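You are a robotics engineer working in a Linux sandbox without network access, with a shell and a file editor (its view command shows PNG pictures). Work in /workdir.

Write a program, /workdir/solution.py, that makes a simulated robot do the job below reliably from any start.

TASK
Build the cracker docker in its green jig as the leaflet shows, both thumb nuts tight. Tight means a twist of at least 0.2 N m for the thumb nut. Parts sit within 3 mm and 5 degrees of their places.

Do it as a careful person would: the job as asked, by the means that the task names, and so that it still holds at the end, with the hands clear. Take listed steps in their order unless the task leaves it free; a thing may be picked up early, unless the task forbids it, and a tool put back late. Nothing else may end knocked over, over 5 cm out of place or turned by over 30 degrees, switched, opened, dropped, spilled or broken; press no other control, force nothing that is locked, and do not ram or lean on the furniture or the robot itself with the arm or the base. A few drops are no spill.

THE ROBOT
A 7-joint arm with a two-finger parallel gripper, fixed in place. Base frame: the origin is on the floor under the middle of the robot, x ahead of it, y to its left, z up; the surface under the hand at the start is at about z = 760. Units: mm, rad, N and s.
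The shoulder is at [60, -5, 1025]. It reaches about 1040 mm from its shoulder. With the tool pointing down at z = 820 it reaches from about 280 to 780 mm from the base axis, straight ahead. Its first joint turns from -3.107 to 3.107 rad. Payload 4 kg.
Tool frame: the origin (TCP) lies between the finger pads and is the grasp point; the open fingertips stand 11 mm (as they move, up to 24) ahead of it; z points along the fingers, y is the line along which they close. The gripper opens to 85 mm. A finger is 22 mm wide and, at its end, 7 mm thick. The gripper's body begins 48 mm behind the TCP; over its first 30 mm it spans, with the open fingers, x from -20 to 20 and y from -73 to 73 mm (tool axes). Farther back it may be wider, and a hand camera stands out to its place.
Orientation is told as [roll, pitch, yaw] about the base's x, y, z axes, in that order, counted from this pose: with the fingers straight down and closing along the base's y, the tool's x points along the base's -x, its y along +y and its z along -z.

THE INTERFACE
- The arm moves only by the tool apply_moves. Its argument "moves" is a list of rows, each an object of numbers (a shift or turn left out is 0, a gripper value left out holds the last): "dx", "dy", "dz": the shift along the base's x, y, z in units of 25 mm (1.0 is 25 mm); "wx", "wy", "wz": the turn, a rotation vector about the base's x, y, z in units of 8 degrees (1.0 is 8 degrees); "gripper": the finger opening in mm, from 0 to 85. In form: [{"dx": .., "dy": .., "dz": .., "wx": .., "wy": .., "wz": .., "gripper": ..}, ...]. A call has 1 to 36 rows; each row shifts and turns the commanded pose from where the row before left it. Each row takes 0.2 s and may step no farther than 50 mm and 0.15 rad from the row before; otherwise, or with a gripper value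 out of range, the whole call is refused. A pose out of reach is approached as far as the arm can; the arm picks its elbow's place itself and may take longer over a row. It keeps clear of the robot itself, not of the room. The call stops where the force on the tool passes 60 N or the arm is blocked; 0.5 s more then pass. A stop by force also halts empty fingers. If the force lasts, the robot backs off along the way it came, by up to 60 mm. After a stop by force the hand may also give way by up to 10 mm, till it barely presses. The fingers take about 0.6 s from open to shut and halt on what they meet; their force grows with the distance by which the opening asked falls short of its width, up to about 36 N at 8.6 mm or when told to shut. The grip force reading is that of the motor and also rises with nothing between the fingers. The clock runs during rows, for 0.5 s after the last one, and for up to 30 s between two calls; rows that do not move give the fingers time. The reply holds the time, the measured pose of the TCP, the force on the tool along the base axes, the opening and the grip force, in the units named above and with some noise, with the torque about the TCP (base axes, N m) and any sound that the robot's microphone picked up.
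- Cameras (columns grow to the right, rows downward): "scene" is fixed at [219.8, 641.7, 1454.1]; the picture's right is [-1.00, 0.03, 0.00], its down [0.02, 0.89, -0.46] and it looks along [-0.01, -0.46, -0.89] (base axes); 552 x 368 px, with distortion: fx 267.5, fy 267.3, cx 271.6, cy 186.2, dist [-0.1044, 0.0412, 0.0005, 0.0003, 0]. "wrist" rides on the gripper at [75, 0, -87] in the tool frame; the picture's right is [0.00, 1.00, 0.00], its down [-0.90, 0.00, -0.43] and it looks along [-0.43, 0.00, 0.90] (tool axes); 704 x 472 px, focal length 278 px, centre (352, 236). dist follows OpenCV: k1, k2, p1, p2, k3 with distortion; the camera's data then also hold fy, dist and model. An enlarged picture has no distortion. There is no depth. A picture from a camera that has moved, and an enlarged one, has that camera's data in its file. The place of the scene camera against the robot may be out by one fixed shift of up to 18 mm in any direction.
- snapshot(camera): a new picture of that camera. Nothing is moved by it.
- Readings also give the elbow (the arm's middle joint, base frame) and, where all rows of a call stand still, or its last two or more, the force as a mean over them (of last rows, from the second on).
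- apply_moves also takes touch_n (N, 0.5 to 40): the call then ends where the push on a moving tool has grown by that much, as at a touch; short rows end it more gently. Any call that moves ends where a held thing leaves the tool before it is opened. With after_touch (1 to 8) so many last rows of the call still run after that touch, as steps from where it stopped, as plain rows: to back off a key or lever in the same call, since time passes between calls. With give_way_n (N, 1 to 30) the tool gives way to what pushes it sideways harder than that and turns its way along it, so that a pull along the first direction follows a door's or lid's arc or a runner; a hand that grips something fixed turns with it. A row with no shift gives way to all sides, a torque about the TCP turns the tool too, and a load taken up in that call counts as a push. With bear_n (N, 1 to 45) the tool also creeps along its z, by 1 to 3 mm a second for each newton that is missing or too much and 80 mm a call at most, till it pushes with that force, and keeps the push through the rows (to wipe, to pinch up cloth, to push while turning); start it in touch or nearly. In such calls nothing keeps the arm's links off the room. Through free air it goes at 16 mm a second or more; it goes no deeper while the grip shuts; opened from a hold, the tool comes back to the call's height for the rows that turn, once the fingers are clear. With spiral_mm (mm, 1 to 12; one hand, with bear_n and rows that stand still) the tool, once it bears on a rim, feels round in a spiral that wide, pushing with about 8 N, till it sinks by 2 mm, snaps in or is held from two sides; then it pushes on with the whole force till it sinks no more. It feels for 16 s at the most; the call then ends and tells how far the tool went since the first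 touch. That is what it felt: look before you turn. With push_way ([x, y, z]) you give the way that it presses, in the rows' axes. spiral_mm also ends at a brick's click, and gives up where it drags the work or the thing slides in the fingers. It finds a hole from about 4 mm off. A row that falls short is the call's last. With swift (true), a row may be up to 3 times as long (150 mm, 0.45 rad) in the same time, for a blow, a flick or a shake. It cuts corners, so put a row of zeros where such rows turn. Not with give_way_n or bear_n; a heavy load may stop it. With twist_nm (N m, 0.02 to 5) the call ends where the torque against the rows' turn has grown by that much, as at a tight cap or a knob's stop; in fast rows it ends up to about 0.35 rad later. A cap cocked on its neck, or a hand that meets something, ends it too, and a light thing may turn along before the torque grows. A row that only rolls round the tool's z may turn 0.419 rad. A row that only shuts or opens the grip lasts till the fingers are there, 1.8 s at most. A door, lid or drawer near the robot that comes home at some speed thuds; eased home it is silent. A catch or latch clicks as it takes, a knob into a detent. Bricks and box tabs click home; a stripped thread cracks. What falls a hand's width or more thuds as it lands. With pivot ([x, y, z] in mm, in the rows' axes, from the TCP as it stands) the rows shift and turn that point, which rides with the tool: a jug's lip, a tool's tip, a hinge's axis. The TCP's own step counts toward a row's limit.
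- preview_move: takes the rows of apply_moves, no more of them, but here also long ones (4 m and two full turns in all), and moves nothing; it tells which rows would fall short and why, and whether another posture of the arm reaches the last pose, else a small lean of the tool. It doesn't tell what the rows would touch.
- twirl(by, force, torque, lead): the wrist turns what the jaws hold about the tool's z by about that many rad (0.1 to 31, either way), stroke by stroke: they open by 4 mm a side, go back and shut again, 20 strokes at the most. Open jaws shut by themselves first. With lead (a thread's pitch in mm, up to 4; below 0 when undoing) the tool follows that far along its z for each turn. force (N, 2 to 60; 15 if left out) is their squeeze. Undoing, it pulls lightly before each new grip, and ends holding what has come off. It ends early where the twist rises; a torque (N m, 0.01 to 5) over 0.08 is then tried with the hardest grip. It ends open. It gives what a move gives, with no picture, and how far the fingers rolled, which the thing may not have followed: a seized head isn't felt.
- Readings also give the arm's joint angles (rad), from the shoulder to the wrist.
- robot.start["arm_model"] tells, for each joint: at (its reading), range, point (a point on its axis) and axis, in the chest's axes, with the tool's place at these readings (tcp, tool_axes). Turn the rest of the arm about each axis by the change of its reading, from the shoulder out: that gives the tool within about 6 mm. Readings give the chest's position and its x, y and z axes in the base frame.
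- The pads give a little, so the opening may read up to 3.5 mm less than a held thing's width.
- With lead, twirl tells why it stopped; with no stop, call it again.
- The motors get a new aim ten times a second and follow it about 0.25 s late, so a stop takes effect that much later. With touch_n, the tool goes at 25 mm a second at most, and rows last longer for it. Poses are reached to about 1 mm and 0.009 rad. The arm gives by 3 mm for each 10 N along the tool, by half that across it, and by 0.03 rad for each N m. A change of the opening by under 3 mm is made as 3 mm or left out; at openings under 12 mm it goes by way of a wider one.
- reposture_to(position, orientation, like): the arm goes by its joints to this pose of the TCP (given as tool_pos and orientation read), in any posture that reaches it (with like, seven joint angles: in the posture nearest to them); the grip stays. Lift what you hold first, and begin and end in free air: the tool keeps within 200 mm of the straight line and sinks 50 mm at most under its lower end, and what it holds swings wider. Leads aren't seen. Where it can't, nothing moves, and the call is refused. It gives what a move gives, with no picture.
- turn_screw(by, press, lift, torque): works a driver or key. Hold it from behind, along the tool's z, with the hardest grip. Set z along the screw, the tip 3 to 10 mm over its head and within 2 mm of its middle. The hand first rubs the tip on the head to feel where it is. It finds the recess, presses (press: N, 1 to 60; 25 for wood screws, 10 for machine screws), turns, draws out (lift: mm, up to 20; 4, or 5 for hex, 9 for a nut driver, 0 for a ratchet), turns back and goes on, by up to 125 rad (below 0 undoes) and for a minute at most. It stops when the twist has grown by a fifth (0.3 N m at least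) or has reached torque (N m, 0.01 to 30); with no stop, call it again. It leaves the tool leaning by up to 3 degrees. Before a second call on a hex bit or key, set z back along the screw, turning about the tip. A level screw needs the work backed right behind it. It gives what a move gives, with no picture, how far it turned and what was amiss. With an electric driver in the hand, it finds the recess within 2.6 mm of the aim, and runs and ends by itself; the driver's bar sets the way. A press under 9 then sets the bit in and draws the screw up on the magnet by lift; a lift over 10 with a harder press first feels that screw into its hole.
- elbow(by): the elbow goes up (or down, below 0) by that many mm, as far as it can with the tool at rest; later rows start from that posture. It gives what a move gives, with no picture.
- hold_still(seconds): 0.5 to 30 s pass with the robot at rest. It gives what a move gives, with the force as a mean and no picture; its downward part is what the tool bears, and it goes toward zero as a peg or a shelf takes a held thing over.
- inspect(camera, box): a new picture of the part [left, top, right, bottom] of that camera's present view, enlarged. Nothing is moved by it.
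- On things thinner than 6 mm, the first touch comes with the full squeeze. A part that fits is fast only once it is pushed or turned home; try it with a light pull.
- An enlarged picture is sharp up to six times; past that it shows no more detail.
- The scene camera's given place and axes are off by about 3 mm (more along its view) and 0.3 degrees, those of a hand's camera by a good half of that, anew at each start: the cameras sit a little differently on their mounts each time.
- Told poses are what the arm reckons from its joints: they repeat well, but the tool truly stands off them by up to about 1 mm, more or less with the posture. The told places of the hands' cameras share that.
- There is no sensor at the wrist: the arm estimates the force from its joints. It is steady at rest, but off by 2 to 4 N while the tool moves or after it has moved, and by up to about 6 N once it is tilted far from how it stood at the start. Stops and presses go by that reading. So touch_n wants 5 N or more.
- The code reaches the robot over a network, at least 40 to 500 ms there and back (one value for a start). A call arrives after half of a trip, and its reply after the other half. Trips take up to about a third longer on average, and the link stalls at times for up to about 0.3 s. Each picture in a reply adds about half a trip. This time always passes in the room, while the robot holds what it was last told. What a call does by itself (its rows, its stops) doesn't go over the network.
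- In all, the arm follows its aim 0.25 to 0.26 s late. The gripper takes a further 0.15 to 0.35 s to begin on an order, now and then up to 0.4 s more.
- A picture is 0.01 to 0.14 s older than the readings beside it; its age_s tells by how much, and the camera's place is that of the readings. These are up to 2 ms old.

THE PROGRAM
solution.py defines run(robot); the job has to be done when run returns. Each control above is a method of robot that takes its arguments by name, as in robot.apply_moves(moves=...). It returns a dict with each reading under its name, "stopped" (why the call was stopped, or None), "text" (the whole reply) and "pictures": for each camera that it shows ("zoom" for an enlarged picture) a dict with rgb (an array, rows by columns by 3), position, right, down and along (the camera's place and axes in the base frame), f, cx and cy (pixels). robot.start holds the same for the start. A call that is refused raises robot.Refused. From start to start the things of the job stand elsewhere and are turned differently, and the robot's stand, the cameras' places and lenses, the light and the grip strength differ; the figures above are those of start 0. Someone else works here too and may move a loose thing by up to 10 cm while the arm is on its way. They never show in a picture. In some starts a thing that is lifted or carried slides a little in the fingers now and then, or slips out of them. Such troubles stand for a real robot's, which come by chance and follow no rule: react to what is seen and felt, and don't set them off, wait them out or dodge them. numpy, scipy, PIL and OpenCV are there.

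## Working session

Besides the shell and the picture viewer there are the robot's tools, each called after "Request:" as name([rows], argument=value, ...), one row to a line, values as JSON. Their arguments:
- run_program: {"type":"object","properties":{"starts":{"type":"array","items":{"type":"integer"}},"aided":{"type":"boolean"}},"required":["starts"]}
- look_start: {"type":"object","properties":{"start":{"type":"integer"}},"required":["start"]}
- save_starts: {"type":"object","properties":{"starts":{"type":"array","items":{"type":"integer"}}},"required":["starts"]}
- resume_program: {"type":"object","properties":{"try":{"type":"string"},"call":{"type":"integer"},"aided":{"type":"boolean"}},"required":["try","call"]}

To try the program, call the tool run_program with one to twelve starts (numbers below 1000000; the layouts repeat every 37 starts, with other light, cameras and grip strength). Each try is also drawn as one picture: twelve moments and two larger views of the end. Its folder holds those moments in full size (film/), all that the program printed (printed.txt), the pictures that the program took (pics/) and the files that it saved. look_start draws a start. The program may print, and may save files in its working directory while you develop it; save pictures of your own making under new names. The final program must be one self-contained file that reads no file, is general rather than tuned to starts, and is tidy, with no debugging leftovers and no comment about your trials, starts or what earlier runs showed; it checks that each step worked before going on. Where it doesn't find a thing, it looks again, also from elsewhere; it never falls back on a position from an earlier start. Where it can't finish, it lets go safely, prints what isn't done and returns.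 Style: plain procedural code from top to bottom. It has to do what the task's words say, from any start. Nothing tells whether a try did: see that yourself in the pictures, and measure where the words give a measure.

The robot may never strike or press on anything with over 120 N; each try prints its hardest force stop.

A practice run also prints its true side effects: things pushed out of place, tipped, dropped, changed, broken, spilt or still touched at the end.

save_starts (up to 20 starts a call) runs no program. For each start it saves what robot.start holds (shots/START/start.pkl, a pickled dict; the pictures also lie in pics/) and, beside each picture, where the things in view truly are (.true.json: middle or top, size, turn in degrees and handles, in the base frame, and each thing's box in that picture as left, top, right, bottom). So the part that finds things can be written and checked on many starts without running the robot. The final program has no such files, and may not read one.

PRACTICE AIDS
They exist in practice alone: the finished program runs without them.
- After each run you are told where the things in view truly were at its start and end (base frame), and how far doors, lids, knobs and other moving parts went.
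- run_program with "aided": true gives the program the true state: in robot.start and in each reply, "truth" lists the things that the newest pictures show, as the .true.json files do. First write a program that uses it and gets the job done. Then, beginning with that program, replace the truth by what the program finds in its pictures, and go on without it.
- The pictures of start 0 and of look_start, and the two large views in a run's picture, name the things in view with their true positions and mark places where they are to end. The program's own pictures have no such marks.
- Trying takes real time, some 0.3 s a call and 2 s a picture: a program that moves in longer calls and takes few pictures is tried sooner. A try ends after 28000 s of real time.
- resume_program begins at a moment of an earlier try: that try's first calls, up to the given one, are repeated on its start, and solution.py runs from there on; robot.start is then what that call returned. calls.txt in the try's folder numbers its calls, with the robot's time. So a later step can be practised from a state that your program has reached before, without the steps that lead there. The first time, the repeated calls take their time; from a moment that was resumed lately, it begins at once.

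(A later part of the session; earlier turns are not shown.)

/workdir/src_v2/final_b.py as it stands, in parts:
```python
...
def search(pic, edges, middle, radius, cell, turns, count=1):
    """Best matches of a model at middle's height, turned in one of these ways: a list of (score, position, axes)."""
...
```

View /tmp/m1.png

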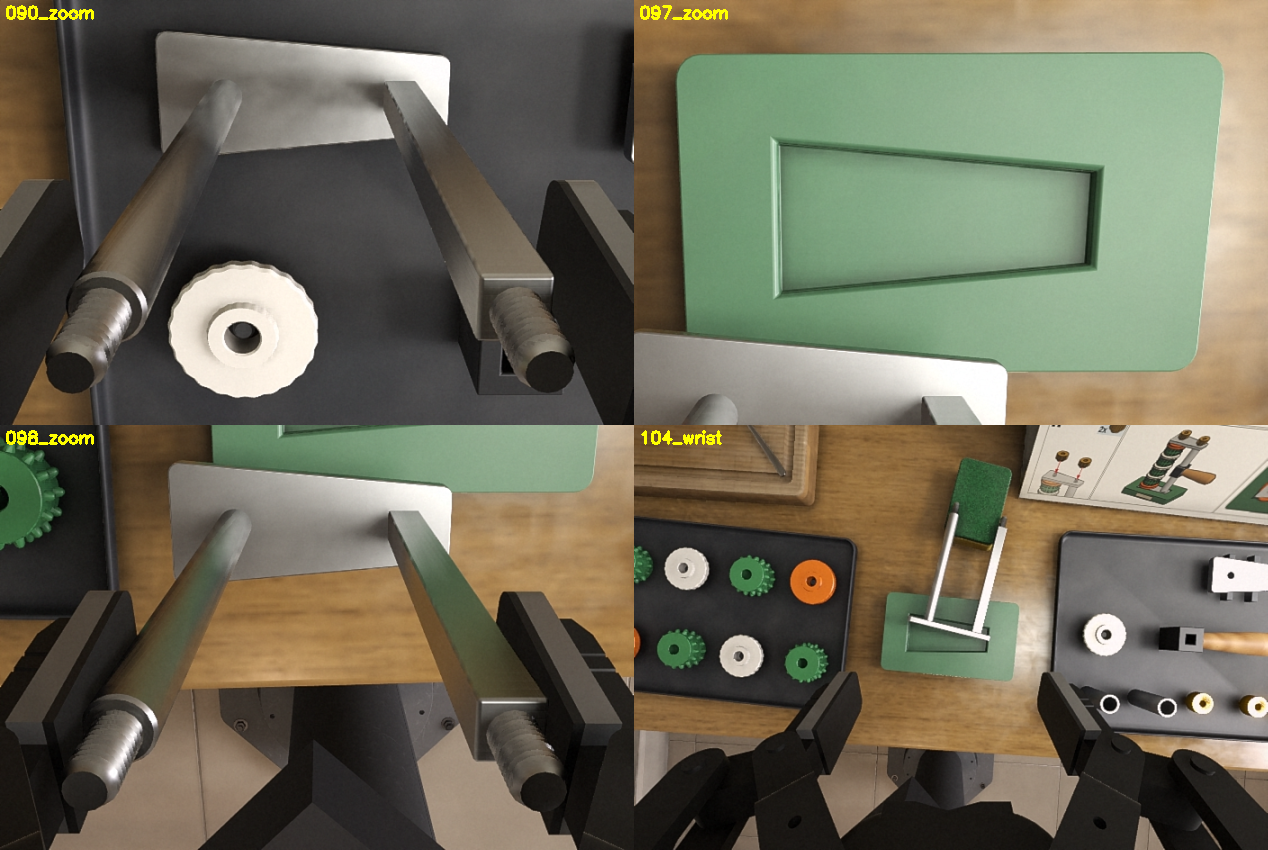

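```bash
cd /workdir; cat src/1_vision.py
```

```text
"""Builds the cracker docker in its jig, guided by the wrist camera. Units: mm, rad, N."""
import cv2
import numpy as np
from scipy.spatial.transform import Rotation

UP = np.array([0.0, 0.0, 1.0])
TABLE = 760.0
TOPPLED = 0.6  # a part tilted by more has to be stood up before it is used


# ---------------------------------------------------------------- geometry

def level(angle):
    return np.array([np.cos(angle), np.sin(angle), 0.0])


def spin(angle):
    return Rotation.from_rotvec(angle * UP).as_matrix()


def yaw_of(axes):
    return np.arctan2(axes[1, 0], axes[0, 0])


def tilt_of(axes):
    return round(float(np.arccos(np.clip(axes[2, 2], -1, 1))), 3)


def wrap(angle):
    return (angle + np.pi) % (2 * np.pi) - np.pi


def apart(a, b):
    return np.hypot(a[0] - b[0], a[1] - b[1])


def placed(points, position, axes):
    return position + np.asarray(points, float)[..., :3] @ axes.T


# ---------------------------------------------------------------- edge models
# A model is a table of edge points: x, y, z and the edge's direction, in the part's own axes.
# Its origin is the middle of the top face, or of the hole that takes the rod.

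def ring(radius, z=0.0, x=0.0, count=None):
    a = np.linspace(0, 2 * np.pi, count or int(max(24, 2.5 * radius)), endpoint=False)
    return np.c_[x + radius * np.cos(a), radius * np.sin(a), z + 0 * a, -np.sin(a), np.cos(a), 0 * a]


def line(a, b, gap=2.5, trim=0.0):
    a, b = np.array(a, float), np.array(b, float)
    length = np.linalg.norm(b - a)
    way = (b - a) / length
    steps = np.linspace(trim, length - trim, max(3, int((length - 2 * trim) / gap) + 1))
    return np.c_[a + steps[:, None] * way, np.tile(way, (len(steps), 1))]


def trapezium(half_length, half_back, half_front, z=0.0, x=0.0, gap=2.5, trim=1.0):
    corners = [(x - half_length, -half_back, z), (x + half_length, -half_front, z),
               (x + half_length, half_front, z), (x - half_length, half_back, z)]
    return np.vstack([line(corners[i], corners[(i + 1) % 4], gap, trim) for i in range(4)])


def mirrored(a, b, gap=2.5):
    flip = np.array([1, -1, 1])
    return np.vstack([line(a, b, gap), line(a * flip, b * flip, gap)])


def wall(radius, top, bottom, eye, x=0.0, rim=True):
    """What shows of an upright cylinder from eye: its two sides and the near part of its lower rim."""
    middle, far = np.array([x, 0.0, 0.0]), apart(eye, (x, 0))
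    if far < radius + 0.08 * abs(eye[2]):
        return np.zeros((0, 6))
    toward, spread = np.arctan2(eye[1], eye[0] - x), np.arccos(radius / far)
    feet = [middle + radius * level(toward + way * spread) for way in (1, -1)]
    arc = ring(radius, bottom, x, 40)
    arc = arc[rim & ((arc[:, :3] - middle) @ level(toward) > radius ** 2 / far)]
    return np.vstack([line(foot + top * UP, foot + bottom * UP, (top - bottom) / 12) for foot in feet] + [arc])


AXLE, POST, STUD_TOP, STUD_LENGTH = -30.0, 30.0, 145.0, 15.0
CHEEK = trapezium(50, 23, 13.7, -0.4, -3, trim=4)
HUB = np.vstack([ring(13, -0.8), ring(12.05), ring(7.05), ring(6.4, -0.7)])
EDGES = {
    "jig": np.vstack([trapezium(85, 50, 50, -0.8, gap=4, trim=8), trapezium(52.55, 25.1, 16.4, 0, -3, 4, 2)]),
    "frame": CHEEK,
    "guide wheel": np.vstack([ring(28.25, -3.3), ring(27.25, -2.5, count=36), HUB]),
    "fluted wheel": np.vstack([ring(26.6, -3.3), HUB]),
    "pin drum": np.vstack([ring(21.5, -0.5), ring(21, count=36), ring(6.95), ring(6.4, -0.6)]),
    "sleeve": np.vstack([ring(10.8, -0.2, count=40), ring(8.45, -0.2, count=40)]),
    "handle": np.vstack([trapezium(14.85, 14.85, 14.85, -0.3, 1, gap=2), trapezium(6.2, 6.2, 6.2, -0.3, gap=1.2),
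                         mirrored((22, 9.6, -15), (86, 14.7, -15), 4), mirrored((92, 14.9, -15), (107, 14.9, -15), 4)]),
    "cheek plate": np.vstack([CHEEK, ring(4.7, -0.3, AXLE), ring(4.7, -0.3, POST)]),
    "thumb nut": np.vstack([ring(13.1, count=48), ring(4.3, -0.4, count=32)]),
    "stud": ring(3.0, count=32),
    "studs": np.vstack([ring(3.0, x=AXLE, count=32), ring(3.0, x=POST, count=32)]),
}
ROUND = ("guide wheel", "fluted wheel", "pin drum", "sleeve", "thumb nut", "stud")
# Parts that may lie on their side: the radius, top and bottom of each barrel, and the bore's rims.
BARRELS = {"sleeve": ([(11, -0.2, -49.8)], [ring(8.45, -0.2), ring(8.45, -49.8)]),
           "thumb nut": ([(13.1, 0, -10.7), (7.9, -10.7, -14.9)], [ring(4.3, -0.4), ring(4.8, -15)])}
SLEEVE_SIDE = np.vstack([mirrored((0, 10.6, -3), (0, 10.6, -47), 2)]
                        + [line((0, -7.6, z), (0, 7.6, z), 2) for z in (0, -50)])


def from_any_side(kind, eye):
    barrels, bores = BARRELS[kind]
    edges = np.vstack(bores + [ring(radius, z) for radius, *ends in barrels for z in ends]
                      + [wall(*barrel, eye, rim=False) for barrel in barrels])
    sight = edges[:, None, :3] + (eye - edges[:, None, :3]) / np.linalg.norm(eye) * np.arange(1, 40)[:, None]
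    out, z = np.hypot(sight[..., 0], sight[..., 1]), sight[..., 2]
    hidden = [(out < radius - 0.3) & (z < top) & (z > bottom) for radius, top, bottom in barrels]
    end_on = np.abs(edges[:, 3:] @ eye) > 0.85 * np.linalg.norm(eye)
    return edges[~np.any(hidden, axis=(0, 2)) & ~end_on]


def outline(kind, camera, position, axes):
    """A model with the edges added that depend on where it is seen from."""
    eye = (camera["position"] - position) @ axes
    more = []
    if kind in BARRELS and tilt_of(axes) > TOPPLED:
        return from_any_side(kind, eye)
    if kind == "frame":
        more = [wall(6, 125, 10, eye, AXLE, False), wall(6.6, 125, 10, eye, POST, False),
                EDGES["studs"] + [0, 0, STUD_TOP, 0, 0, 0]]
    elif kind == "sleeve":
        more = [wall(11, -2, -49.7, eye)]
    elif kind == "thumb nut":
        more = [wall(13.1, -2, -10.4, eye)[26:]]
    elif kind in ("stud", "studs"):
        more = [wall(3.95, -2, -7, eye, x, False)[::2] for x in ((0.0,) if kind == "stud" else (AXLE, POST))]
    return np.vstack([EDGES[kind]] + more)


# ---------------------------------------------------------------- pictures

def project(pic, points):
    rays = np.asarray(points, float) - pic["position"]
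    depth = np.maximum(rays @ pic["along"], 1.0)
    return np.stack([pic["cx"] + pic["f"] * (rays @ pic["right"]) / depth,
                     pic["cy"] + pic["f"] * (rays @ pic["down"]) / depth], -1)


def at_height(pic, point, height):
    """The point at that height which the camera sees in the same direction."""
    ray = point - pic["position"]
    return point + ray * (height - point[2]) / ray[2]


def pixel_size(pic, point):
    return max(1.0, (point - pic["position"]) @ pic["along"]) / pic["f"]


def sample(image, pixels):
    pixels = np.float32(pixels) - 0.5
    return cv2.remap(image, pixels[..., 0], pixels[..., 1], cv2.INTER_LINEAR, borderMode=cv2.BORDER_REPLICATE)


def in_view(pic, pixels, margin=2):
    rows, columns = pic["rgb"].shape[:2]
    return (pixels > margin).all(-1) & (pixels < (columns - margin, rows - margin)).all(-1)


def blurred(pic, sigma):
    return cv2.GaussianBlur(np.float32(pic["rgb"]), (0, 0), sigma)


def edge_ways(pic, middle, half, cell):
    """Lays the picture on the level plane through middle; gives each cell's edge direction, doubled."""
    steps = np.arange(-half, half + 1) * cell
    grid = middle + np.stack([*np.meshgrid(steps, steps), np.zeros((len(steps),) * 2)], -1)
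    pixels = project(pic, grid)
    flat = sample(blurred(pic, max(0.5, 0.6 * cell / pixel_size(pic, middle))), pixels)
    gx, gy = (cv2.Sobel(flat, cv2.CV_32F, *way, scale=0.125) for way in ((1, 0), (0, 1)))
    xx, yy, xy = (gx * gx).mean(2), (gy * gy).mean(2), (gx * gy).mean(2)
    weight = np.float32(in_view(pic, pixels)) / (xx + yy + (1.5 + 0.02 * flat.mean(2)) ** 2)
    return cv2.merge([(xx - yy) * weight, 2 * xy * weight])


def search(pic, edges, middle, radius, cell, turns, count=1):
    """Best matches of a model at middle's height, turned in one of these ways: a list of (score, position, axes)."""
    eye = pic["position"] - middle
    outer = int(np.linalg.norm(edges[:, :3], axis=1).max() * 1.15 / cell) + 3
    inner = int(radius / cell) + 1
    ways = edge_ways(pic, middle, inner + outer, cell)
    scores = []
    for axes in turns:
        points = np.stack([edges[:, :3], edges[:, :3] + 0.1 * edges[:, 3:]]) @ axes.T
        points, ahead = eye + (points - eye) * (eye[2] / (eye[2] - points[..., 2:]))
        cells = np.clip(np.rint(points[:, :2] / cell).astype(int) + outer, 0, 2 * outer)
        doubled = 2 * np.arctan2(ahead[:, 1] - points[:, 1], ahead[:, 0] - points[:, 0])
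        stencil = np.zeros((2 * outer + 1, 2 * outer + 1, 2), np.float32)
        np.add.at(stencil, (cells[:, 1], cells[:, 0]), -np.c_[np.cos(doubled), np.sin(doubled)] / len(edges))
        scores.append(cv2.matchTemplate(ways, cv2.GaussianBlur(stencil, (0, 0), 0.6), cv2.TM_CCORR))
    best, best_turn = np.max(scores, 0), np.argmax(scores, 0)
    found = []
    for _ in range(count):
        row, column = np.unravel_index(best.argmax(), best.shape)
        found.append((float(best[row, column]), middle + cell * np.array([column - inner, row - inner, 0]),
                      turns[best_turn[row, column]]))
        cv2.circle(best, (int(column), int(row)), int(10 / cell), -1, -1)
    return found


def fit(pic, edges, position, axes, slack):
    """Pulls a model onto the picture's edges. slack: how far it may be expected to lie from position and axes,
    along and about those axes. Gives the share of the edges that were met, the position and the axes."""
    size = pixel_size(pic, position)
    image = blurred(pic, max(0.7, 0.1 / size))
    change = np.zeros(6)
    stiffness = (4 * max(0.15 / size, 0.4) / np.asarray(slack, float)) ** 2
    narrow = max(0.45 / size, 1.6)
    for width in np.geomspace(max(1.2 / size, 3), narrow * 1.3, 6):
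        turned = Rotation.from_rotvec(change[3:]).as_matrix()
        arms = edges[:, :3] @ turned.T
        points = position + (change[:3] + arms) @ axes.T
        pixels = project(pic, points)
        along = project(pic, points + 0.1 * edges[:, 3:] @ (axes @ turned).T) - pixels
        along /= np.linalg.norm(along, axis=1, keepdims=True) + 1e-9
        normals = along[:, ::-1] * (1, -1)
        steps = np.linspace(-1.2 * width, 1.2 * width, 41)
        before, profiles, after = (sample(image, (pixels + way * along)[:, None] + steps[:, None] * normals[:, None])
                                   for way in (-0.5, 0, 0.5))
        slopes = (np.gradient(profiles, steps, axis=1) ** 2).mean(2)
        peaks = np.zeros_like(slopes)
        peaks[:, 1:-1] = slopes[:, 1:-1] * (slopes[:, 1:-1] >= np.maximum(slopes[:, :-2], slopes[:, 2:]))
        askew, grain = ((after - before) ** 2).mean(2), (0.8 + 0.008 * profiles.mean(2)) ** 2
        clarity = peaks / (peaks + 6 * askew + grain)
        best = (clarity * peaks ** 0.2 * np.exp(-0.5 * (steps / width) ** 2)).argmax(1)
        sure = clarity[np.arange(len(best)), best] * in_view(pic, pixels)
        shifts = np.stack([((project(pic, points + 0.1 * way) - pixels) * normals).sum(1) * 10 for way in axes.T], 1)
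        jacobian = np.c_[shifts, np.cross(arms, shifts)]
        step = np.zeros(6)
        for _ in range(4):
            misses = steps[best] - jacobian @ step
            weights = sure / (1 + (misses / (0.4 * width)) ** 2) ** 2
            step = np.linalg.solve(jacobian.T @ (jacobian * weights[:, None]) + np.diag(stiffness),
                                   jacobian.T @ (weights * steps[best]) - stiffness * change)
        change += step
    share = float((sure * (np.abs(misses) < narrow)).mean())
    return share, position + axes @ change[:3], axes @ Rotation.from_rotvec(change[3:]).as_matrix()


def best_fit(pic, kind, found, count, slack):
    """Fits a part's outline to the best count of these matches, and gives the best fit."""
    fits = [fit(pic, outline(kind, pic, position, axes), position, axes, slack)
            for _, position, axes in sorted(found, key=lambda item: -item[0])[:count]]
    return max(fits, key=lambda item: item[0])


def match(pic, kind, guesses, doubt, turns, slack):
    """Finds a part within doubt mm of one of the guessed positions. Gives what fit gives."""
    found = []
    for guess in guesses:
        edges = EDGES[kind] if kind == "frame" else outline(kind, pic, guess, turns[0])
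        cell = max(0.25, 1.2 * pixel_size(pic, guess), np.abs(edges[:, :2]).max() / 120)
        found += search(pic, edges, guess, doubt, cell, turns)
    return best_fit(pic, kind, found, 2, slack)


def ends_stand_out(pic, position, axes):
    """Whether a lying sleeve differs in colour from the ground past both of its ends."""
    spots = placed([(0, 0, z) for z in (9, -10, -59, -40)], position, axes)
    colours = np.float32(sample(pic["rgb"], project(pic, spots)[None])[0])
    return np.abs(colours[::2] - colours[1::2]).mean(1).min() > 15


def colour_fits(pic, kind, position, axes):
    spots = {"jig": trapezium(68, 38, 38), "guide wheel": ring(20, -2.5), "fluted wheel": ring(20, -2.5),
             "pin drum": ring(16), "handle": line((30, 0, -4), (100, 0, 0)), "thumb nut": ring(9.3, -2),
             "sleeve": line((0, 0, -5), (0, 0, -45))}.get(kind)
    if spots is None:
        return True
    red, green, blue = np.median(sample(pic["rgb"], project(pic, placed(spots, position, axes))[None])[0], 0) + 1.0
    grey = max(red, green, blue) < 1.5 * min(red, green, blue) and green < 1.12 * red
    return bool({"jig": green > 1.03 * red and green > blue,
                 "guide wheel": red > 1.2 * green and red > 1.5 * blue,
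                 "fluted wheel": grey,
                 "pin drum": green > 1.12 * red and green > blue,
                 "handle": red > 1.1 * blue,
                 "sleeve": grey or tilt_of(axes) < TOPPLED,
                 "thumb nut": red > 1.2 * blue and green > 1.1 * blue or red > 250}[kind])
```

```bash
cd /workdir; cat src/3_find.py
```

```text
# ---------------------------------------------------------------- the parts
# rest: the origin's height over the table in the tray. thick: from the origin down to the underside.
# width: between the pads. pads, tips: how far under the origin the pads bear and the fingertips reach.
# leans, turns: the ways to hold it, best first; a turn is the hand's heading against the docker's, in degrees.
# bulk: the radius and the places along x of upright cylinders that cover it.
# falls: the tilts at which it may come to rest after a fall, each with the step for its direction, in degrees.

WHEEL = dict(rest=23, thick=10, pads=5, tips=17, leans=(30, 26, 36, 18, 8), turns=(0, 20, -20, 40, -40, 60, -60),
             bulk=(28, [0]), falls=((14, 60), (27, 40)))
PARTS = {
    "jig": dict(rest=20, thick=20, bulk=(58, [-42, 0, 42])),
    "frame": dict(rest=10, thick=6, width=71.6, pads=-115, tips=-100, leans=(12, 18, 6, 0, -8, -14), turns=(90, -90),
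                  bulk=(24, [-30, 0, 30])),
    "guide wheel": dict(WHEEL, width=56.1),
    "fluted wheel": dict(WHEEL, width=54.0),
    "pin drum": dict(WHEEL, rest=24, thick=20, width=48.7, pads=9, tips=18, bulk=(25, [0])),
    "cheek plate": dict(rest=19, thick=6, width=38.4, pads=3, tips=10, leans=(20, 25, 30, 35, 12, 4, -10, -20),
                        turns=(0, 180), bulk=(24, [-30, 0, 30])),
    "handle": dict(rest=34, thick=30, width=30.0, pads=8, tips=16, leans=(0, 8, 14), turns=(0,),
                   bulk=(17, [0, 25, 50, 75, 100])),
    "thumb nut": dict(rest=19, thick=15, width=25.6, pads=5, tips=11, leans=(0,), turns=None, bulk=(13, [0]),
                      falls=((44, 30), (90, 15), (140, 40), (180, 360))),
    "sleeve": dict(rest=54, thick=50, width=20.8, pads=10, tips=20, leans=(0, 10), turns=(0, 180, 25, -25, 155, -155),
                   bulk=(11, [0]), falls=((77, 9), (88, 7))),
}
# The leaflet's order: the part, its rod, and the height of its top over the frame's foot plate.
STEPS = [("frame", 0.0, 0),
         ("guide wheel", AXLE, 10), ("pin drum", AXLE, 30), ("fluted wheel", AXLE, 40), ("pin drum", AXLE, 60),
         ("fluted wheel", AXLE, 70), ("pin drum", AXLE, 90), ("fluted wheel", AXLE, 100), ("pin drum", AXLE, 120),
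         ("guide wheel", AXLE, 130),
         ("sleeve", POST, 50), ("handle", POST, 80), ("sleeve", POST, 130),
         ("cheek plate", 0.0, 136.5), ("thumb nut", AXLE, 151.5), ("thumb nut", POST, 151.5)]
TRAY_FLOOR = 4.0
# Slack for fit, by how much is known of a thing's pose.
ON_ITS_LEVEL = (3, 3, 0.3, 0.001, 0.001, 0.001)
LYING_FLAT = (3, 3, 6, 0.002, 0.002, 0.05)
LYING_ANYHOW = (4, 4, 8, 0.25, 0.25, 0.05)


# ---------------------------------------------------------------- finding things
# A thing is a dict with its kind, position and axes. work["site"] is the thing that the docker is built on:
# the jig at first, then the frame in it. work["fallen"] holds the kinds that may no longer lie flat, and
# work["misses"] the places where a thing was not there when the hand came for it.

def photo_of(work, kind, position, axes, margin):
    return photo(work, placed(outline(kind, camera_now(work), position, axes), position, axes), margin)


def yaws_about(kind, axes, degrees, gap=1.5):
    if kind in ROUND:
        return [axes]
    return [spin(np.radians(angle)) @ axes for angle in sorted(np.arange(-degrees, degrees + 0.1, gap), key=abs)]


def centre_of(kind, position, axes):
    return position - PARTS[kind]["thick"] / 2 * axes[:, 2]


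def cover(thing):
    """Upright cylinders (x, y, top, radius) that cover a thing."""
    kind, position, axes = thing["kind"], thing["position"], thing["axes"]
    radius, places = PARTS[kind]["bulk"]
    top = position[2] + STUD_TOP * (kind == "frame") + radius * min(tilt_of(axes), 1)
    return np.array([np.r_[placed((x, 0, 0), centre_of(kind, position, axes), axes)[:2], top, radius] for x in places])


def cylinders(work, but=None):
    """The cylinders that cover the known things and the docker."""
    found = [row for thing in work["things"] if thing is not but for row in cover(thing)]
    if work["done"]:
        docker = [(AXLE, STUD_TOP, 28), (POST, STUD_TOP, 16)] + [(POST + x, 80, 16) for x in range(25, 125, 25)]
        found += [np.r_[placed((x, 0, top), work["site"]["position"], work["site"]["axes"]), radius]
                  for x, top, radius in docker]
    return np.array(found).reshape(-1, 4)


def fallen_poses(kind, spot):
    """The positions and axes in which a round part may lie on a tray with its middle over spot."""
    part, poses = PARTS[kind], []
    for tilt, gap in np.radians(((0, 360),) + part["falls"]):
        height = TABLE + TRAY_FLOOR + (part["thick"] * abs(np.cos(tilt)) + part["width"] * np.sin(tilt)) / 2
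        for way in np.arange(0, 6.28, gap):
            axes = Rotation.from_rotvec(tilt * level(way)).as_matrix()
            poses.append((np.r_[spot[:2], height] + part["thick"] / 2 * axes[:, 2], axes))
    return poses


def is_credible(pic, kind, share, position, axes):
    least = {"cheek plate": 0.75, "frame": 0.64, "sleeve": 0.75}.get(kind, 0.6)
    return (share > least and colour_fits(pic, kind, position, axes)
            and TABLE - 3 < centre_of(kind, position, axes)[2] < TABLE + 55)


def seen_flat(pic, kind, position, axes, doubt):
    """The thing that lies flat within doubt mm of position, on its rest, a tray, the table or the jig; or None."""
    rest, floors = TABLE + PARTS[kind]["rest"], () if kind == "jig" else (0, TRAY_FLOOR, 20)
    heights = {rest} | {TABLE + floor + PARTS[kind]["thick"] for floor in floors}
    guesses = [position] + [at_height(pic, position, height) for height in heights if 1 < abs(height - position[2]) < 9]
    share, position, axes = match(pic, kind, guesses, doubt, yaws_about(kind, axes, 6), LYING_FLAT)
    height = min(heights, key=lambda height: abs(height - position[2]) - 1.5 * (height == rest))
    if abs(height - position[2]) > 1 + 0.03 * (pic["position"][2] - height):
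        return None
    thing = dict(kind=kind, position=at_height(pic, position, height), axes=spin(yaw_of(axes)))
    return thing if is_credible(pic, kind, share, position, axes) else None


def seen_anyhow(pic, kind, poses, doubt):
    """The thing that lies within doubt mm of one of these poses, at whatever tilt; or None."""
    found = [match(pic, kind, [position], doubt, yaws_about(kind, axes, 6), LYING_ANYHOW) for position, axes in poses]
    share, position, axes = best_fit(pic, kind, found, 6, LYING_ANYHOW)
    thing = dict(kind=kind, position=position, axes=axes) if is_credible(pic, kind, share, position, axes) else None
    return (tilt_of(axes) < 0.09 and seen_flat(pic, kind, position, spin(yaw_of(axes)), 3)) or thing


def examine(work, kind, poses, doubt):
    """Takes a close look at a thing that is expected in one of these poses. Gives the thing, or None."""
    pic = photo_of(work, kind, *poses[0], doubt + 4)
    thing = seen_anyhow(pic, kind, poses, doubt) if kind in work["fallen"] else seen_flat(pic, kind, *poses[0], doubt)
    if thing and kind == "thumb nut" and tilt_of(thing["axes"]) < TOPPLED:
        upside_down = (0, placed((0, 0, -10.7), thing["position"], thing["axes"]), thing["axes"] * (1, -1, -1))
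        share, position, axes = best_fit(pic, kind, [upside_down], 1, LYING_FLAT)
        if share > 0.68:
            work["fallen"].add(kind)
            thing.update(position=position, axes=axes)
    return thing


def lacking(work, kind):
    wanted = 1 if kind == "jig" else sum(step[0] == kind for step in STEPS[work["done"]:])
    return wanted - sum(thing["kind"] == kind for thing in work["things"])


def sightings(wide, kind, anyhow):
    """Where a wide picture may show a thing: a list of (score, position, axes)."""
    middle = at_height(wide, wide["position"] + wide["along"], TABLE + PARTS[kind]["rest"])
    size = pixel_size(wide, middle)
    if anyhow and kind != "sleeve":
        tiles = [middle + (x, y, 0) for x in range(-220, 221, 110) for y in range(-220, 221, 110)]
        return [sighting for tile in tiles if in_view(wide, project(wide, tile), -30)
                for position, axes in fallen_poses(kind, tile)
                for sighting in search(wide, outline(kind, wide, position, axes), position, 55, size, [axes], 2)]
    found = search(wide, EDGES[kind], middle, 290 * size, size * (0.9 if kind in ROUND else 1.5),
                   yaws_about(kind, np.eye(3), 177.5, 5), 16)
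    if anyhow:
        turns = [Rotation.from_euler("ZY", [angle, np.pi / 2]).as_matrix() for angle in np.arange(0, np.pi, 0.087)]
        lying = search(wide, SLEEVE_SIDE, at_height(wide, middle, TABLE + 15), 320 * size, 1.1 * size, turns, 120)
        found += [sighting for sighting in lying if ends_stand_out(wide, *sighting[1:])]
    return found


def scan(work, kinds):
    """Adds the things of these kinds that the camera now sees, as far as they are lacking."""
    wide = photo(work)
    for kind in [kind for kind in kinds if lacking(work, kind) > 0]:
        anyhow, tried = kind in work["fallen"] and kind in ROUND, []
        for score, position, axes in sorted(sightings(wide, kind, anyhow), key=lambda item: -item[0]):
            if score < 0.45 or lacking(work, kind) <= 0 or len(tried) >= 16:
                break
            centre = centre_of(kind, position, axes)
            taken = [other for other in cylinders(work) if other[3] < 50 and kind != "jig"] + tried
            free = all(apart(centre, other) > other[3] + 5 for other in taken)
            if free and 250 < apart(centre, SHOULDER) < 900 and colour_fits(wide, kind, position, axes):
                tried.append(np.r_[centre, 4])
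                thing = examine(work, kind, [(position, axes)] + (fallen_poses(kind, centre) if anyhow else []), 8)
                if thing and sum(apart(centre_of(**thing), miss) < 12 for miss in work["misses"]) < 2:
                    work["things"].append(thing)


def survey(work, kinds):
    """Looks over the table from one place after another till no thing of these kinds is lacking."""
    if not work["held"]:
        set_fingers(work, 85)
    views = [(75, 500), (40, 500), (5, 500), (-25, 450), (15, 380), (50, 380), (100, 450), (70, 600), (40, 590)]
    for degrees, distance in views:
        if all(lacking(work, kind) <= 0 for kind in kinds):
            return
        way = np.radians(degrees)
        travel(work, around(way, distance, LOOKOUT), hand(way, 0.44), LOOKOUT - 40)
        scan(work, kinds)


def look_around(work, kind):
    """Rises and looks for a part near where the hand is; one that has left the fingers may lie anyhow."""
    if work["held"]:
        work["fallen"].add(kind)
        work["held"] = None
    way = bearing(work["position"])
    position, axes = np.r_[(work["position"] - 30 * level(way))[:2], LOOKOUT - 60], hand(way, 0.44)
    travel(work, within_reach(position, axes), axes, CLEAR + 20)
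    set_fingers(work, 85)
    scan(work, list(PARTS))


def find(work, kind):
    """The known things of a kind; it looks for them where none is known."""
    for surveys in range(3):
        things = [thing for thing in work["things"] if thing["kind"] == kind]
        if things:
            return things
        if surveys == 1 and kind != "jig":
            work["fallen"].add(kind)
            work["misses"] = []
        if surveys < 2:
            survey(work, [kind])
    raise RuntimeError(f"no {kind} is to be seen")


def forget(work, thing):
    work["things"] = [other for other in work["things"] if other is not thing]


def calibrate(work):
    """Finds how far the camera sits from its told place: the jig seems to shift as the hand turns over it."""
    for _ in range(3):
        jig = find(work, "jig")[0]
        rows, seen = [], []
        for roll in (-1.6, 0.0, 1.6):
            axes = hand(bearing(jig["position"]) + roll)
            if rows:
                move(work, jig["position"] + 110 * UP, axes)
            else:
                travel(work, jig["position"] + 110 * UP, axes, CLEAR + 30)
            pic = photo_of(work, "jig", jig["position"], jig["axes"], 14)
            guesses = [jig["position"] + rise * UP for rise in range(-8, 9, 2)]
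            share, position, axes = match(pic, "jig", guesses, 10, yaws_about("jig", jig["axes"], 6), LYING_FLAT)
            if share < 0.65:
                break
            rows.append(np.c_[np.eye(3)[:, :2], -work["axes"]])
            seen.append(position - jig["position"][2] * UP)
        else:
            answer = np.linalg.lstsq(np.vstack(rows), np.concatenate(seen), rcond=None)[0]
            if np.abs(np.vstack(rows) @ answer - np.concatenate(seen)).max() < 1.5:
                jig["position"][:2], jig["axes"], work["lens error"] = answer[:2], spin(yaw_of(axes)), answer[2:]
                return
        forget(work, jig)
    raise RuntimeError("the jig can't be measured")
```

```bash
cd /workdir; cat src/2_arm.py; cat build.sh; cat src/9_debug.py; cat src/8_drop.py
```

```text
# ---------------------------------------------------------------- the arm
# work is a dict that holds the robot, its last readings and all that is known of the table.

SHOULDER = np.array([60.0, 0.0, 1025.0])
UPPER_ARM, FOREARM, WRIST = 421.0, 314.0, 309.5
FINGERS_DOWN = np.diag([-1.0, 1.0, -1.0])
CLEAR, LOOKOUT = TABLE + 190, TABLE + 290


def hand(heading, lean=0.0):
    """Tool axes with the camera's side toward heading and the fingertips leaning that way."""
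    return Rotation.from_euler("ZY", [heading, -lean]).as_matrix() @ np.diag([1.0, -1.0, -1.0])


def heading_of(axes):
    return np.arctan2(axes[0, 1], -axes[1, 1])


def bearing(point):
    return np.arctan2(point[1] - SHOULDER[1], point[0] - SHOULDER[0])


def wrist_of(position, axes):
    return position - WRIST * axes[:, 2]


def wrist_roll(position, axes):
    return wrap(heading_of(axes) - bearing(wrist_of(position, axes)))


def strain(position, axes):
    """How near a pose comes to the arm's limits: 0 is easy, from 1 on it is hardly reached."""
    wrist = wrist_of(position, axes)
    reach = np.linalg.norm(wrist - SHOULDER)
    dip = np.arcsin((wrist[2] - SHOULDER[2]) / reach) - np.arccos(
        np.clip((FOREARM ** 2 + reach ** 2 - UPPER_ARM ** 2) / (2 * FOREARM * reach), -1, 1))
    forearm = np.cos(dip) * level(bearing(wrist)) + np.sin(dip) * UP
    elbow_out = apart(wrist, SHOULDER) - FOREARM * np.cos(dip)
    sideways = level(bearing(wrist) + np.pi / 2)
    bend = np.arccos(forearm @ axes[:, 2])
    twist = np.arctan2(sideways @ axes[:, 2], np.cross(sideways, forearm) @ axes[:, 2])
    excess = [(reach - 690) / 38, (320 - reach) / 55, (120 - elbow_out) / 120, (bend - 1.8) / 0.25, (0.4 - bend) / 1.2,
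              abs(twist) - 1.5, (abs(wrist_roll(position, axes)) - 2.6) / 0.8]
    return float(np.sum(np.maximum(excess, 0) ** 2))


def within_reach(position, axes):
    """The position, drawn toward the robot as far as the arm needs."""
    wrist = wrist_of(position, axes)
    room = np.sqrt(715.0 ** 2 - (wrist[2] - SHOULDER[2]) ** 2)
    return position - max(0.0, apart(wrist, SHOULDER) - room) * level(bearing(wrist))


def note(work, reply):
    work["reply"] = reply
    work["position"] = np.array(reply["tool_pos"], float)
    work["axes"] = Rotation.from_euler("xyz", reply["orientation"]).as_matrix() @ FINGERS_DOWN
    return reply


def rows_to(work, position, axes, turn, pace, eased):
    """Rows along a straight line to a pose, with the heading changing by turn."""
    shift = position - work["position"]
    tilt = Rotation.from_matrix(work["axes"].T @ spin(-turn) @ axes).as_rotvec()
    length = max(np.linalg.norm(shift) / pace, (abs(turn) + np.linalg.norm(tilt)) / 0.14)
    speeds = np.ones(int(length) + 1)
    if eased:
        speeds = np.r_[0.3, 0.7, speeds[1:], 0.6, 0.3, 0.1]
    rows, before = [], work["axes"]
    for share, done in zip(speeds / speeds.sum(), np.cumsum(speeds) / speeds.sum()):
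        after = spin(done * turn) @ work["axes"] @ Rotation.from_rotvec(done * tilt).as_matrix()
        step = np.r_[share * shift / 25, Rotation.from_matrix(after @ before.T).as_rotvec(degrees=True) / 8]
        rows.append(dict(zip(("dx", "dy", "dz", "wx", "wy", "wz"), map(float, step))))
        before = after
    return rows


def move(work, position, axes=None, turn=None, pace=40.0, **options):
    """Goes straight to a pose. Tells whether it got there."""
    axes = work["axes"] if axes is None else axes
    turn = wrap(heading_of(axes) - heading_of(work["axes"])) if turn is None else turn
    rows = rows_to(work, position, axes, turn, pace, "touch_n" not in options) + [{"dz": 0.0}]
    for first in range(0, len(rows), 36):
        if note(work, work["robot"].apply_moves(moves=rows[first:first + 36], **options))["stopped"]:
            return False
    return bool(np.linalg.norm(work["position"] - position) < 5
                and Rotation.from_matrix(work["axes"].T @ axes).magnitude() < 0.05)


def feel(work, position, axes=None):
    """Goes slowly to a pose and stops at a touch. Tells whether it got there."""
    return move(work, position, axes, pace=5.0, touch_n=8)


def set_fingers(work, opening):
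    return note(work, work["robot"].apply_moves(moves=[{"gripper": float(opening)}, {"dz": 0.0}, {"dz": 0.0}]))


def turn_toward(work, position, axes):
    """The change of heading that leads to a pose and keeps the last joint inside its range."""
    joint = work["reply"]["joint angles"][6]
    roll = joint + wrap(wrist_roll(work["position"], work["axes"]) - joint)
    swing = wrap(bearing(wrist_of(position, axes)) - bearing(wrist_of(work["position"], work["axes"])))
    return wrist_roll(position, axes) - roll + swing


def around(way, distance, height):
    return np.r_[(SHOULDER + distance * level(way))[:2], height]


def over(position, axes, height):
    return within_reach(np.r_[position[:2], max(position[2], height)], axes)


def is_tangled(work):
    joints = work["reply"]["joint angles"]
    return abs(joints[2]) > 2 or abs(joints[4]) > 2 or joints[5] < 0


def tool_at(work, joints):
    """The tool's pose at these joint angles."""
    model = work["robot"].start["arm_model"]
    position, axes = np.array(model["tcp"]), np.array(model["tool_axes"]).T
    for angle, at, point, axis in reversed(list(zip(joints, model["at"], model["point"], model["axis"]))):
        turn = Rotation.from_rotvec((angle - at) * np.array(axis)).as_matrix()
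        position, axes = point + turn @ (position - point), turn @ axes
    return position + work["reply"]["chest position"], axes


def untangle(work):
    """Rises high and unwinds the joints, bit by bit, to the plain posture: elbow up, hand hanging straight down."""
    move(work, over(work["position"], work["axes"], TABLE + 330))
    plain = [bearing(work["position"]), 0.4, 0.0, 1.2, 0.0, 1.5, 0.0]
    for joints in np.linspace(work["reply"]["joint angles"], plain, 9)[1:]:
        position, axes = tool_at(work, joints)
        position[2] = max(position[2], LOOKOUT)
        orientation = Rotation.from_matrix(axes @ FINGERS_DOWN).as_euler("xyz")
        try:
            note(work, work["robot"].reposture_to(position=position.tolist(), orientation=orientation.tolist(),
                                                  like=joints.tolist()))
        except work["robot"].Refused:
            move(work, position, axes)


def cross(work, position, axes):
    """Goes to a pose in free air, by way of a point between where it has to swing far."""
    swing = wrap(bearing(position) - bearing(work["position"]))
    middle = bearing(position) - swing / 2
    poses = [(around(middle, 500, max(position[2], work["position"][2])), hand(middle)), (position, axes)]
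    return all(move(work, *pose, turn_toward(work, *pose)) for pose in (poses if abs(swing) > 1 else poses[1:]))


def travel(work, position, axes, height, gently=False):
    """Rises to height, crosses over and comes down to a pose. Tells whether it got there."""
    start, gate = over(work["position"], work["axes"], height), over(position, axes, height)
    risen = np.linalg.norm(start - work["position"]) < 5 or move(work, start)
    if is_tangled(work) or not (risen and cross(work, gate, axes)):
        if work["reply"]["stopped"] and not is_tangled(work):
            return False
        untangle(work)
        if not cross(work, gate, axes):
            return False
    if gently:
        return feel(work, position, axes)
    return np.linalg.norm(position - gate) < 1 or move(work, position, axes, pace=30.0)


def camera_now(work):
    right, down, along = (work["axes"] @ work["lens axes"]).T
    return dict(work["robot"].start["pictures"]["wrist"], right=right, down=down, along=along,
                position=work["position"] + work["axes"] @ (work["lens"] + work["lens error"]))


def photo(work, points=None, margin=0.0):
    """A wrist picture; with points, an enlarged one that shows them and margin mm around them."""
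    if points is None:
        pic = work["robot"].snapshot(camera="wrist")["pictures"]["wrist"]
    else:
        camera = camera_now(work)
        size = np.array(camera["rgb"].shape[1::-1], float)
        pixels = project(camera, points)
        half = np.ptp(pixels, axis=0) / 2 + margin / pixel_size(camera, points.mean(0))
        half = size * np.clip((half / size).max(), 1 / 12, 0.5)
        middle = np.clip((pixels.min(0) + pixels.max(0)) / 2, half, size - half)
        reply = work["robot"].inspect(camera="wrist", box=[float(v) for v in np.r_[middle - half, middle + half]])
        pic = reply["pictures"]["zoom"]
    pic = dict(pic, **{key: np.array(pic[key], float) for key in ("position", "right", "down", "along")})
    work["axes"] = Rotation.from_matrix(lens_axes(pic) @ work["lens axes"].T).as_matrix()
    work["position"] = pic["position"] - work["axes"] @ work["lens"]
    return dict(pic, position=pic["position"] + work["axes"] @ work["lens error"])


def lens_axes(pic):
    return np.array([pic["right"], pic["down"], pic["along"]], float).T


def begin(robot):
    work = {"robot": robot, "things": [], "fallen": set(), "spots": [], "snags": [], "misses": [], "site": None,
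            "held": None, "done": 0, "lens error": np.zeros(3)}
    note(work, robot.start)
    pic = robot.start["pictures"]["wrist"]
    work["lens"] = work["axes"].T @ (pic["position"] - work["position"])
    work["lens axes"] = work["axes"].T @ lens_axes(pic)
    return work
#!/bin/sh
cd /workdir
if [ "$1" = final ]; then cat src/[1-4]_*.py > solution.py; else cat src/[1-4]_*.py src/9_debug.py > solution.py; fi
if [ "$1" = skip ]; then sed -i 's/^SKIP = False/SKIP = True/' solution.py; fi
python -c "import ast;ast.parse(open('solution.py').read())" && wc -l solution.py


# ================= debugging wrappers (not part of the final program)
import os, time
SKIP = False
np.set_printoptions(precision=1, suppress=True, linewidth=200)
DBG = dict(n=0, work=None, lines=[], t0=time.time())
def log(*a):
    w = DBG["work"]
    open("log.txt", "a").write("%6.1f " % (w["reply"]["t"] if w else 0) + " ".join(str(x) for x in a) + "\n")
def _wrap(name, after):
    inner = globals()[name]
    def outer(*a, **k):
        r = inner(*a, **k); after(r, *a, **k); return r
    globals()[name] = outer
def _begin(r, robot): DBG["work"] = r
_wrap("begin", _begin)
import inspect as I
def _draw(pic, kind, sh, p, A, who):
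    DBG["n"] += 1
    im = np.ascontiguousarray(pic["rgb"][:, :, ::-1])
    for u, v in project(pic, placed(outline(kind, pic, p, A), p, A)) - .5:
        if abs(u) < 3000 and abs(v) < 3000: cv2.circle(im, (int(u * 8), int(v * 8)), 8, (255, 0, 255), -1, cv2.LINE_AA, 3)
    cv2.putText(im, "%d %s %.2f %s" % (DBG["n"], kind, sh, who), (5, 40), 0, .6, (0, 255, 255), 2)
    cv2.imwrite("m%03d.jpg" % DBG["n"], im)
def _match(r, pic, kind, guesses, doubt, turns, slack):
    if slack == LYING_ANYHOW: return
    sh, p, A = r
    who = "<".join(f.function for f in I.stack()[2:8] if f.function not in ("outer", "seen_flat"))[:40]
    _draw(pic, kind, sh, p, A, who)
    log("  m%03d" % DBG["n"], who, kind, "%.2f" % sh, p, "d", p - guesses[0], "rot", Rotation.from_matrix(turns[0].T @ A).as_rotvec(degrees=True))
_wrap("match", _match)
def _best(r, pic, kind, found, count, slack):
    if count == 6:
        _draw(pic, kind, *r, "anyhow")
        log("  m%03d" % DBG["n"], "anyhow", kind, "%.2f" % r[0], centre_of(kind, r[1], r[2]), "tilt %.0f" % np.degrees(tilt_of(r[2])), is_credible(pic, kind, *r))
    if count == 1 and r[0] > .6: log("  flipped share %.2f" % r[0])
_wrap("best_fit", _best)
def _stand(r, work, thing): log("STAND", thing["kind"], thing["position"], "tilt %.0f" % np.degrees(tilt_of(thing["axes"])), {k: round(np.degrees(r[k])) for k in ("heading", "lean", "stand")}, "cost %.2f" % pick_cost(work, thing, r["heading"], r["lean"]))
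_wrap("plan_standing_up", _stand)
def _note(r, work, reply):
    odd = [l[:150] for l in reply["text"].split("\n") if l.startswith(("sound", "heard", "out of", "fingers rolled")) or "sound" in l or "thud" in l]
    if reply["stopped"] or np.linalg.norm(reply["contact_force"]) > 14: odd.append(str(reply["stopped"]).replace("the force on the tool changed by as much as was asked", "TOUCH")[:60])
    if odd: log("  !", odd, work["position"], "op", reply["opening"], "F", reply["contact_force"])
_wrap("note", _note)
def _move(r, work, position, *a, **k):
    if not r and "force" not in (work["reply"]["stopped"] or ""): log("  move failed", position, "err", work["position"] - position, work["reply"]["joint angles"], "F", work["reply"]["contact_force"])
_wrap("move", _move)
def _lower(r, work, x, height, steer=True):
    log("  lower", round(height, 1), "got %.1f" % height_on_site(work), "mouth", mouth_error(work, x), "F", work["reply"]["contact_force"], "op", work["reply"]["opening"])
_wrap("lower_to", _lower)
def _plan(r, work, step, things):
    if "stand" in r: return
    log("STEP", work["done"], step, r["thing"]["position"], "tilt %.0f" % np.degrees(tilt_of(r["thing"]["axes"])), "lean %.0f turn %.0f side %d heading %.0f" % (np.degrees(r["lean"]), np.degrees(r["turn"]), r["side"], np.degrees(r["heading"])), "real %.0f" % (time.time() - DBG["t0"]))
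_wrap("plan_grip", _plan)
def _res(name):
    def f(r, work, *a, **k): log(" ", name, r, "op", work["reply"]["opening"], "q", work["reply"]["joint angles"], "elbow z", work["reply"]["elbow"][2])
    _wrap(name, f)
def _way(r, work, plan): log("IN THE WAY", [(t["kind"], t["position"]) for t in r])
_wrap("in_the_way", _way)
def _set(r, work, opening):
    if opening == 0: log("  grip", work["reply"]["grasp_force"], work["reply"]["opening"])
_wrap("set_fingers", _set)
for _n in ("take", "set_down", "bring_over", "start_nut", "tighten", "press_home", "steer_anew", "untangle"): _res(_n)
def _cal(r, work): log("lens error", work["lens error"], [(t["kind"], t["position"].round()) for t in work["things"]])
_wrap("calibrate", _cal)

if SKIP:
    def tighten(work, step, height):
        set_fingers(work, 38); work["held"] = None
        move(work, work["position"] + 40 * UP, pace=15.0)
        return True


_take, _fit_part = take, fit_part
def take(work, plan):
    if "drops" not in DBG:
        DBG["rng"] = rng = np.random.default_rng(int(abs(work["position"][0] * 100)))
        DBG["drops"] = [int(rng.choice([1, 3, 5, 7, 9])), int(rng.choice([2, 4, 6, 8])), 10, 12, 14, 15]
        DBG["block"] = int(rng.choice([11, 13]))
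    rng, ok = DBG["rng"], _take(work, plan)
    if ok and "stand" not in plan and work["done"] in DBG["drops"]:
        DBG["drops"].remove(work["done"])
        h = rng.choice([55, 55, 95, 135]); kind = work["held"]["kind"]
        rot = Rotation.from_rotvec(rng.normal(0, 0.06, 3) * (1, 1, 0)).as_matrix()
        axes = rot @ work["axes"]
        if kind == "thumb nut" and rng.random() < 0.7: axes = hand(heading_of(axes), 1.0); h = min(h, 95)
        move(work, work["position"] + (h - 55) * UP + np.r_[rng.normal(0, 4, 2), 0], axes)
        set_fingers(work, wide_for(kind)); set_fingers(work, 0)
        log("DROP", kind, h, work["position"])
        return False
    return ok
def fit_part(work, step):
    if work["done"] == DBG.get("block"):
        kind = "sleeve" if work["done"] == 11 else "thumb nut"
        target = find(work, step[0])[0]
        plan = plan_grip(work, STEPS[12 if kind == "sleeve" else 14], find(work, kind))
        spots = work["spots"]
        side = [placed((0, s * (31 if kind == "sleeve" else 37), 0), target["position"], target["axes"]) for s in (1, -1)]
        work["spots"] = [min(side, key=lambda p: apart(p, plan["thing"]["position"]))]
        if _take(work, plan): set_down(work, plan["lean"])
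        work["spots"] = spots
        look_around(work, kind)
        log("BLOCKED", step[0], target["position"])
    return _fit_part(work, step)
```

```bash
cd /workdir; ls runs | awk -F_ '{print $1}' | uniq -c | tr '\n' ' '; echo; grep -h '  ! ' runs/*/log.txt | sed -E 's/^ *[0-9.]+ +! //; s/\] \[.*$/]/' | cut -c1-110 | sed -E 's/[0-9]+(\.[0-9]+)?/N/g' | sort | uniq -c | sort -rn | head -20
```

```text
      1 002       1 004       1 005       1 006       1 007       1 008       1 009       1 010       1 011       1 012       1 013       4 015       1 016      12 017      12 018       6 019      12 020       1 021       1 022       1 023       1 024       1 025       1 026       1 027      12 028       1 029       1 030      12 031       1 032      12 033       6 034      12 035       1 036       4 037       2 038      12 039 
    185 ['fingers rolled: N', 'the twist at the wrist rose to the torque asked for']
    160 ['fingers rolled: N']
    154 ['stopped in row N: TOUCH; the commanded pose now lies on the ']
     97 ['stopped in row N: TOUCH; the commanded pose now lies on the']
     95 ['heard: thud']
     43 ["out of reach, approached as far as the arm can: row N (row N: the arm would meet the robot's body; short by 
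     25 ["stopped in row N: the force on the tool changed by as much as was asked; the commanded pose now lies on the 
     20 ['out of reach, approached as far as the arm can: row N (row N: joint N at its end (N is at the shoulder); sho
     16 ['out of reach, approached as far as the arm can: row N (row N: joint N, N at its end (N is at the shoulder); 
     14 ['stopped in row N: the held thing left the tool; the commande']
     13 ['stopped in row N: it sank and bears again, or is held from two sides; the commanded pose is now the measured
     11 ['stopped in row N: it sank and bears again, or is held from t']
      8 ['out of reach, approached as far as the arm can: row N (row N: joint N at its end (N is at the shoulder); s
      6 ["stopped in row N: the arm was blocked (forearm on the robot'"]
      4 ['fingers rolled: N', 'stopped: the twist at the wrist rose to the torque asked for']
      2 ['stopped in row N: the held thing left the tool; the commanded pose is now the measured one', 'stopped in row
      2 ['stopped in row N: the held thing left the tool; the command']
      2 ['stopped in row N: the arm was blocked (upper arm on the robo']
      2 ['heard: thud', 'stopped in row N: the held thing left the tool; the commande']
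      2 ['None']
```

```bash
cd /workdir; python3 - <<'E'
import glob,re
for f in sorted(glob.glob('runs/*/log.txt')):
    step=None; ev=[]; last=None; drop=False
    for l in open(f):
        m=re.search(r'STEP (\d+) \(\'([a-z ]+)',l)
        if m: step=(int(m[1]),m[2]); last=step
        if 'DROP' in l: drop=True
        if 'left the tool' in l: ev.append((step,l.split()[0], re.findall(r'\] (\[[^\]]*\]) op',l)))
    if ev: print(f[5:-8],'forced' if drop else '',ev)
E
ls runs/*/log.txt | wc -l; grep -m3 -h 'lower' runs/035_start12[2-4]/log.txt | head -5
```

```text
017_start28  [((14, 'thumb nut'), '771.3', ['[644.3 118.5 835.7]']), ((14, 'thumb nut'), '771.3', []), ((15, 'thumb nut'), '855.2', ['[644.1 123.8 918. ]']), ((15, 'thumb nut'), '855.2', [])]
018_start10  [((13, 'cheek plate'), '600.6', ['[703.8 225.6 831.3]'])]
018_start8  [((15, 'thumb nut'), '666.9', ['[578.  111.3 830.1]'])]
020_start22 forced [((14, 'thumb nut'), '1076.4', ['[557.8  66.4 823.9]'])]
020_start23 forced [((6, 'pin drum'), '405.2', ['[154.7 608.7 962.6]']), ((7, 'fluted wheel'), '568.2', ['[172.5 381.9 942.1]'])]
020_start34 forced [((7, 'fluted wheel'), '541.1', ['[537.1 187.7 797.2]'])]
028_start61  [((11, 'handle'), '527.9', ['[612.8 122.6 852.9]'])]
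028_start66  [((2, 'pin drum'), '177.7', ['[-28.5 642.9 845.8]'])]
028_start68  [((1, 'guide wheel'), '117.4', ['[ 57.5 660.6 830.9]']), ((8, 'pin drum'), '440.2', ['[234.3 494.  842.7]'])]
028_start70  [((15, 'thumb nut'), '940.0', ['[471.7  74.9 838.3]'])]
031_start41  [((11, 'handle'), '520.7', ['[608.1 121.4 854.1]'])]
031_start46  [((0, 'frame'), '67.4', ['[688.6 309.5 941.3]'])]
033_start13 forced [((14, 'thumb nut'), '1080.5', ['[662.4  97.8 847.2]'])]
033_start33 forced [((15, 'thumb nut'), '1501.3', ['[598.3  64.4 841.5]'])]
034_start12 forced [((2, 'pin drum'), '159.1', ['[167.8 650.6 824.5]'])]
034_start23 forced [((14, 'thumb nut'), '808.3', ['[577.3  40.1 847.2]'])]
034_start33 forced [((12, 'sleeve'), '814.7', ['[431.1 118.9 829.8]'])]
92grep: runs/035_start12[2-4]/log.txt: No such file or directory
```

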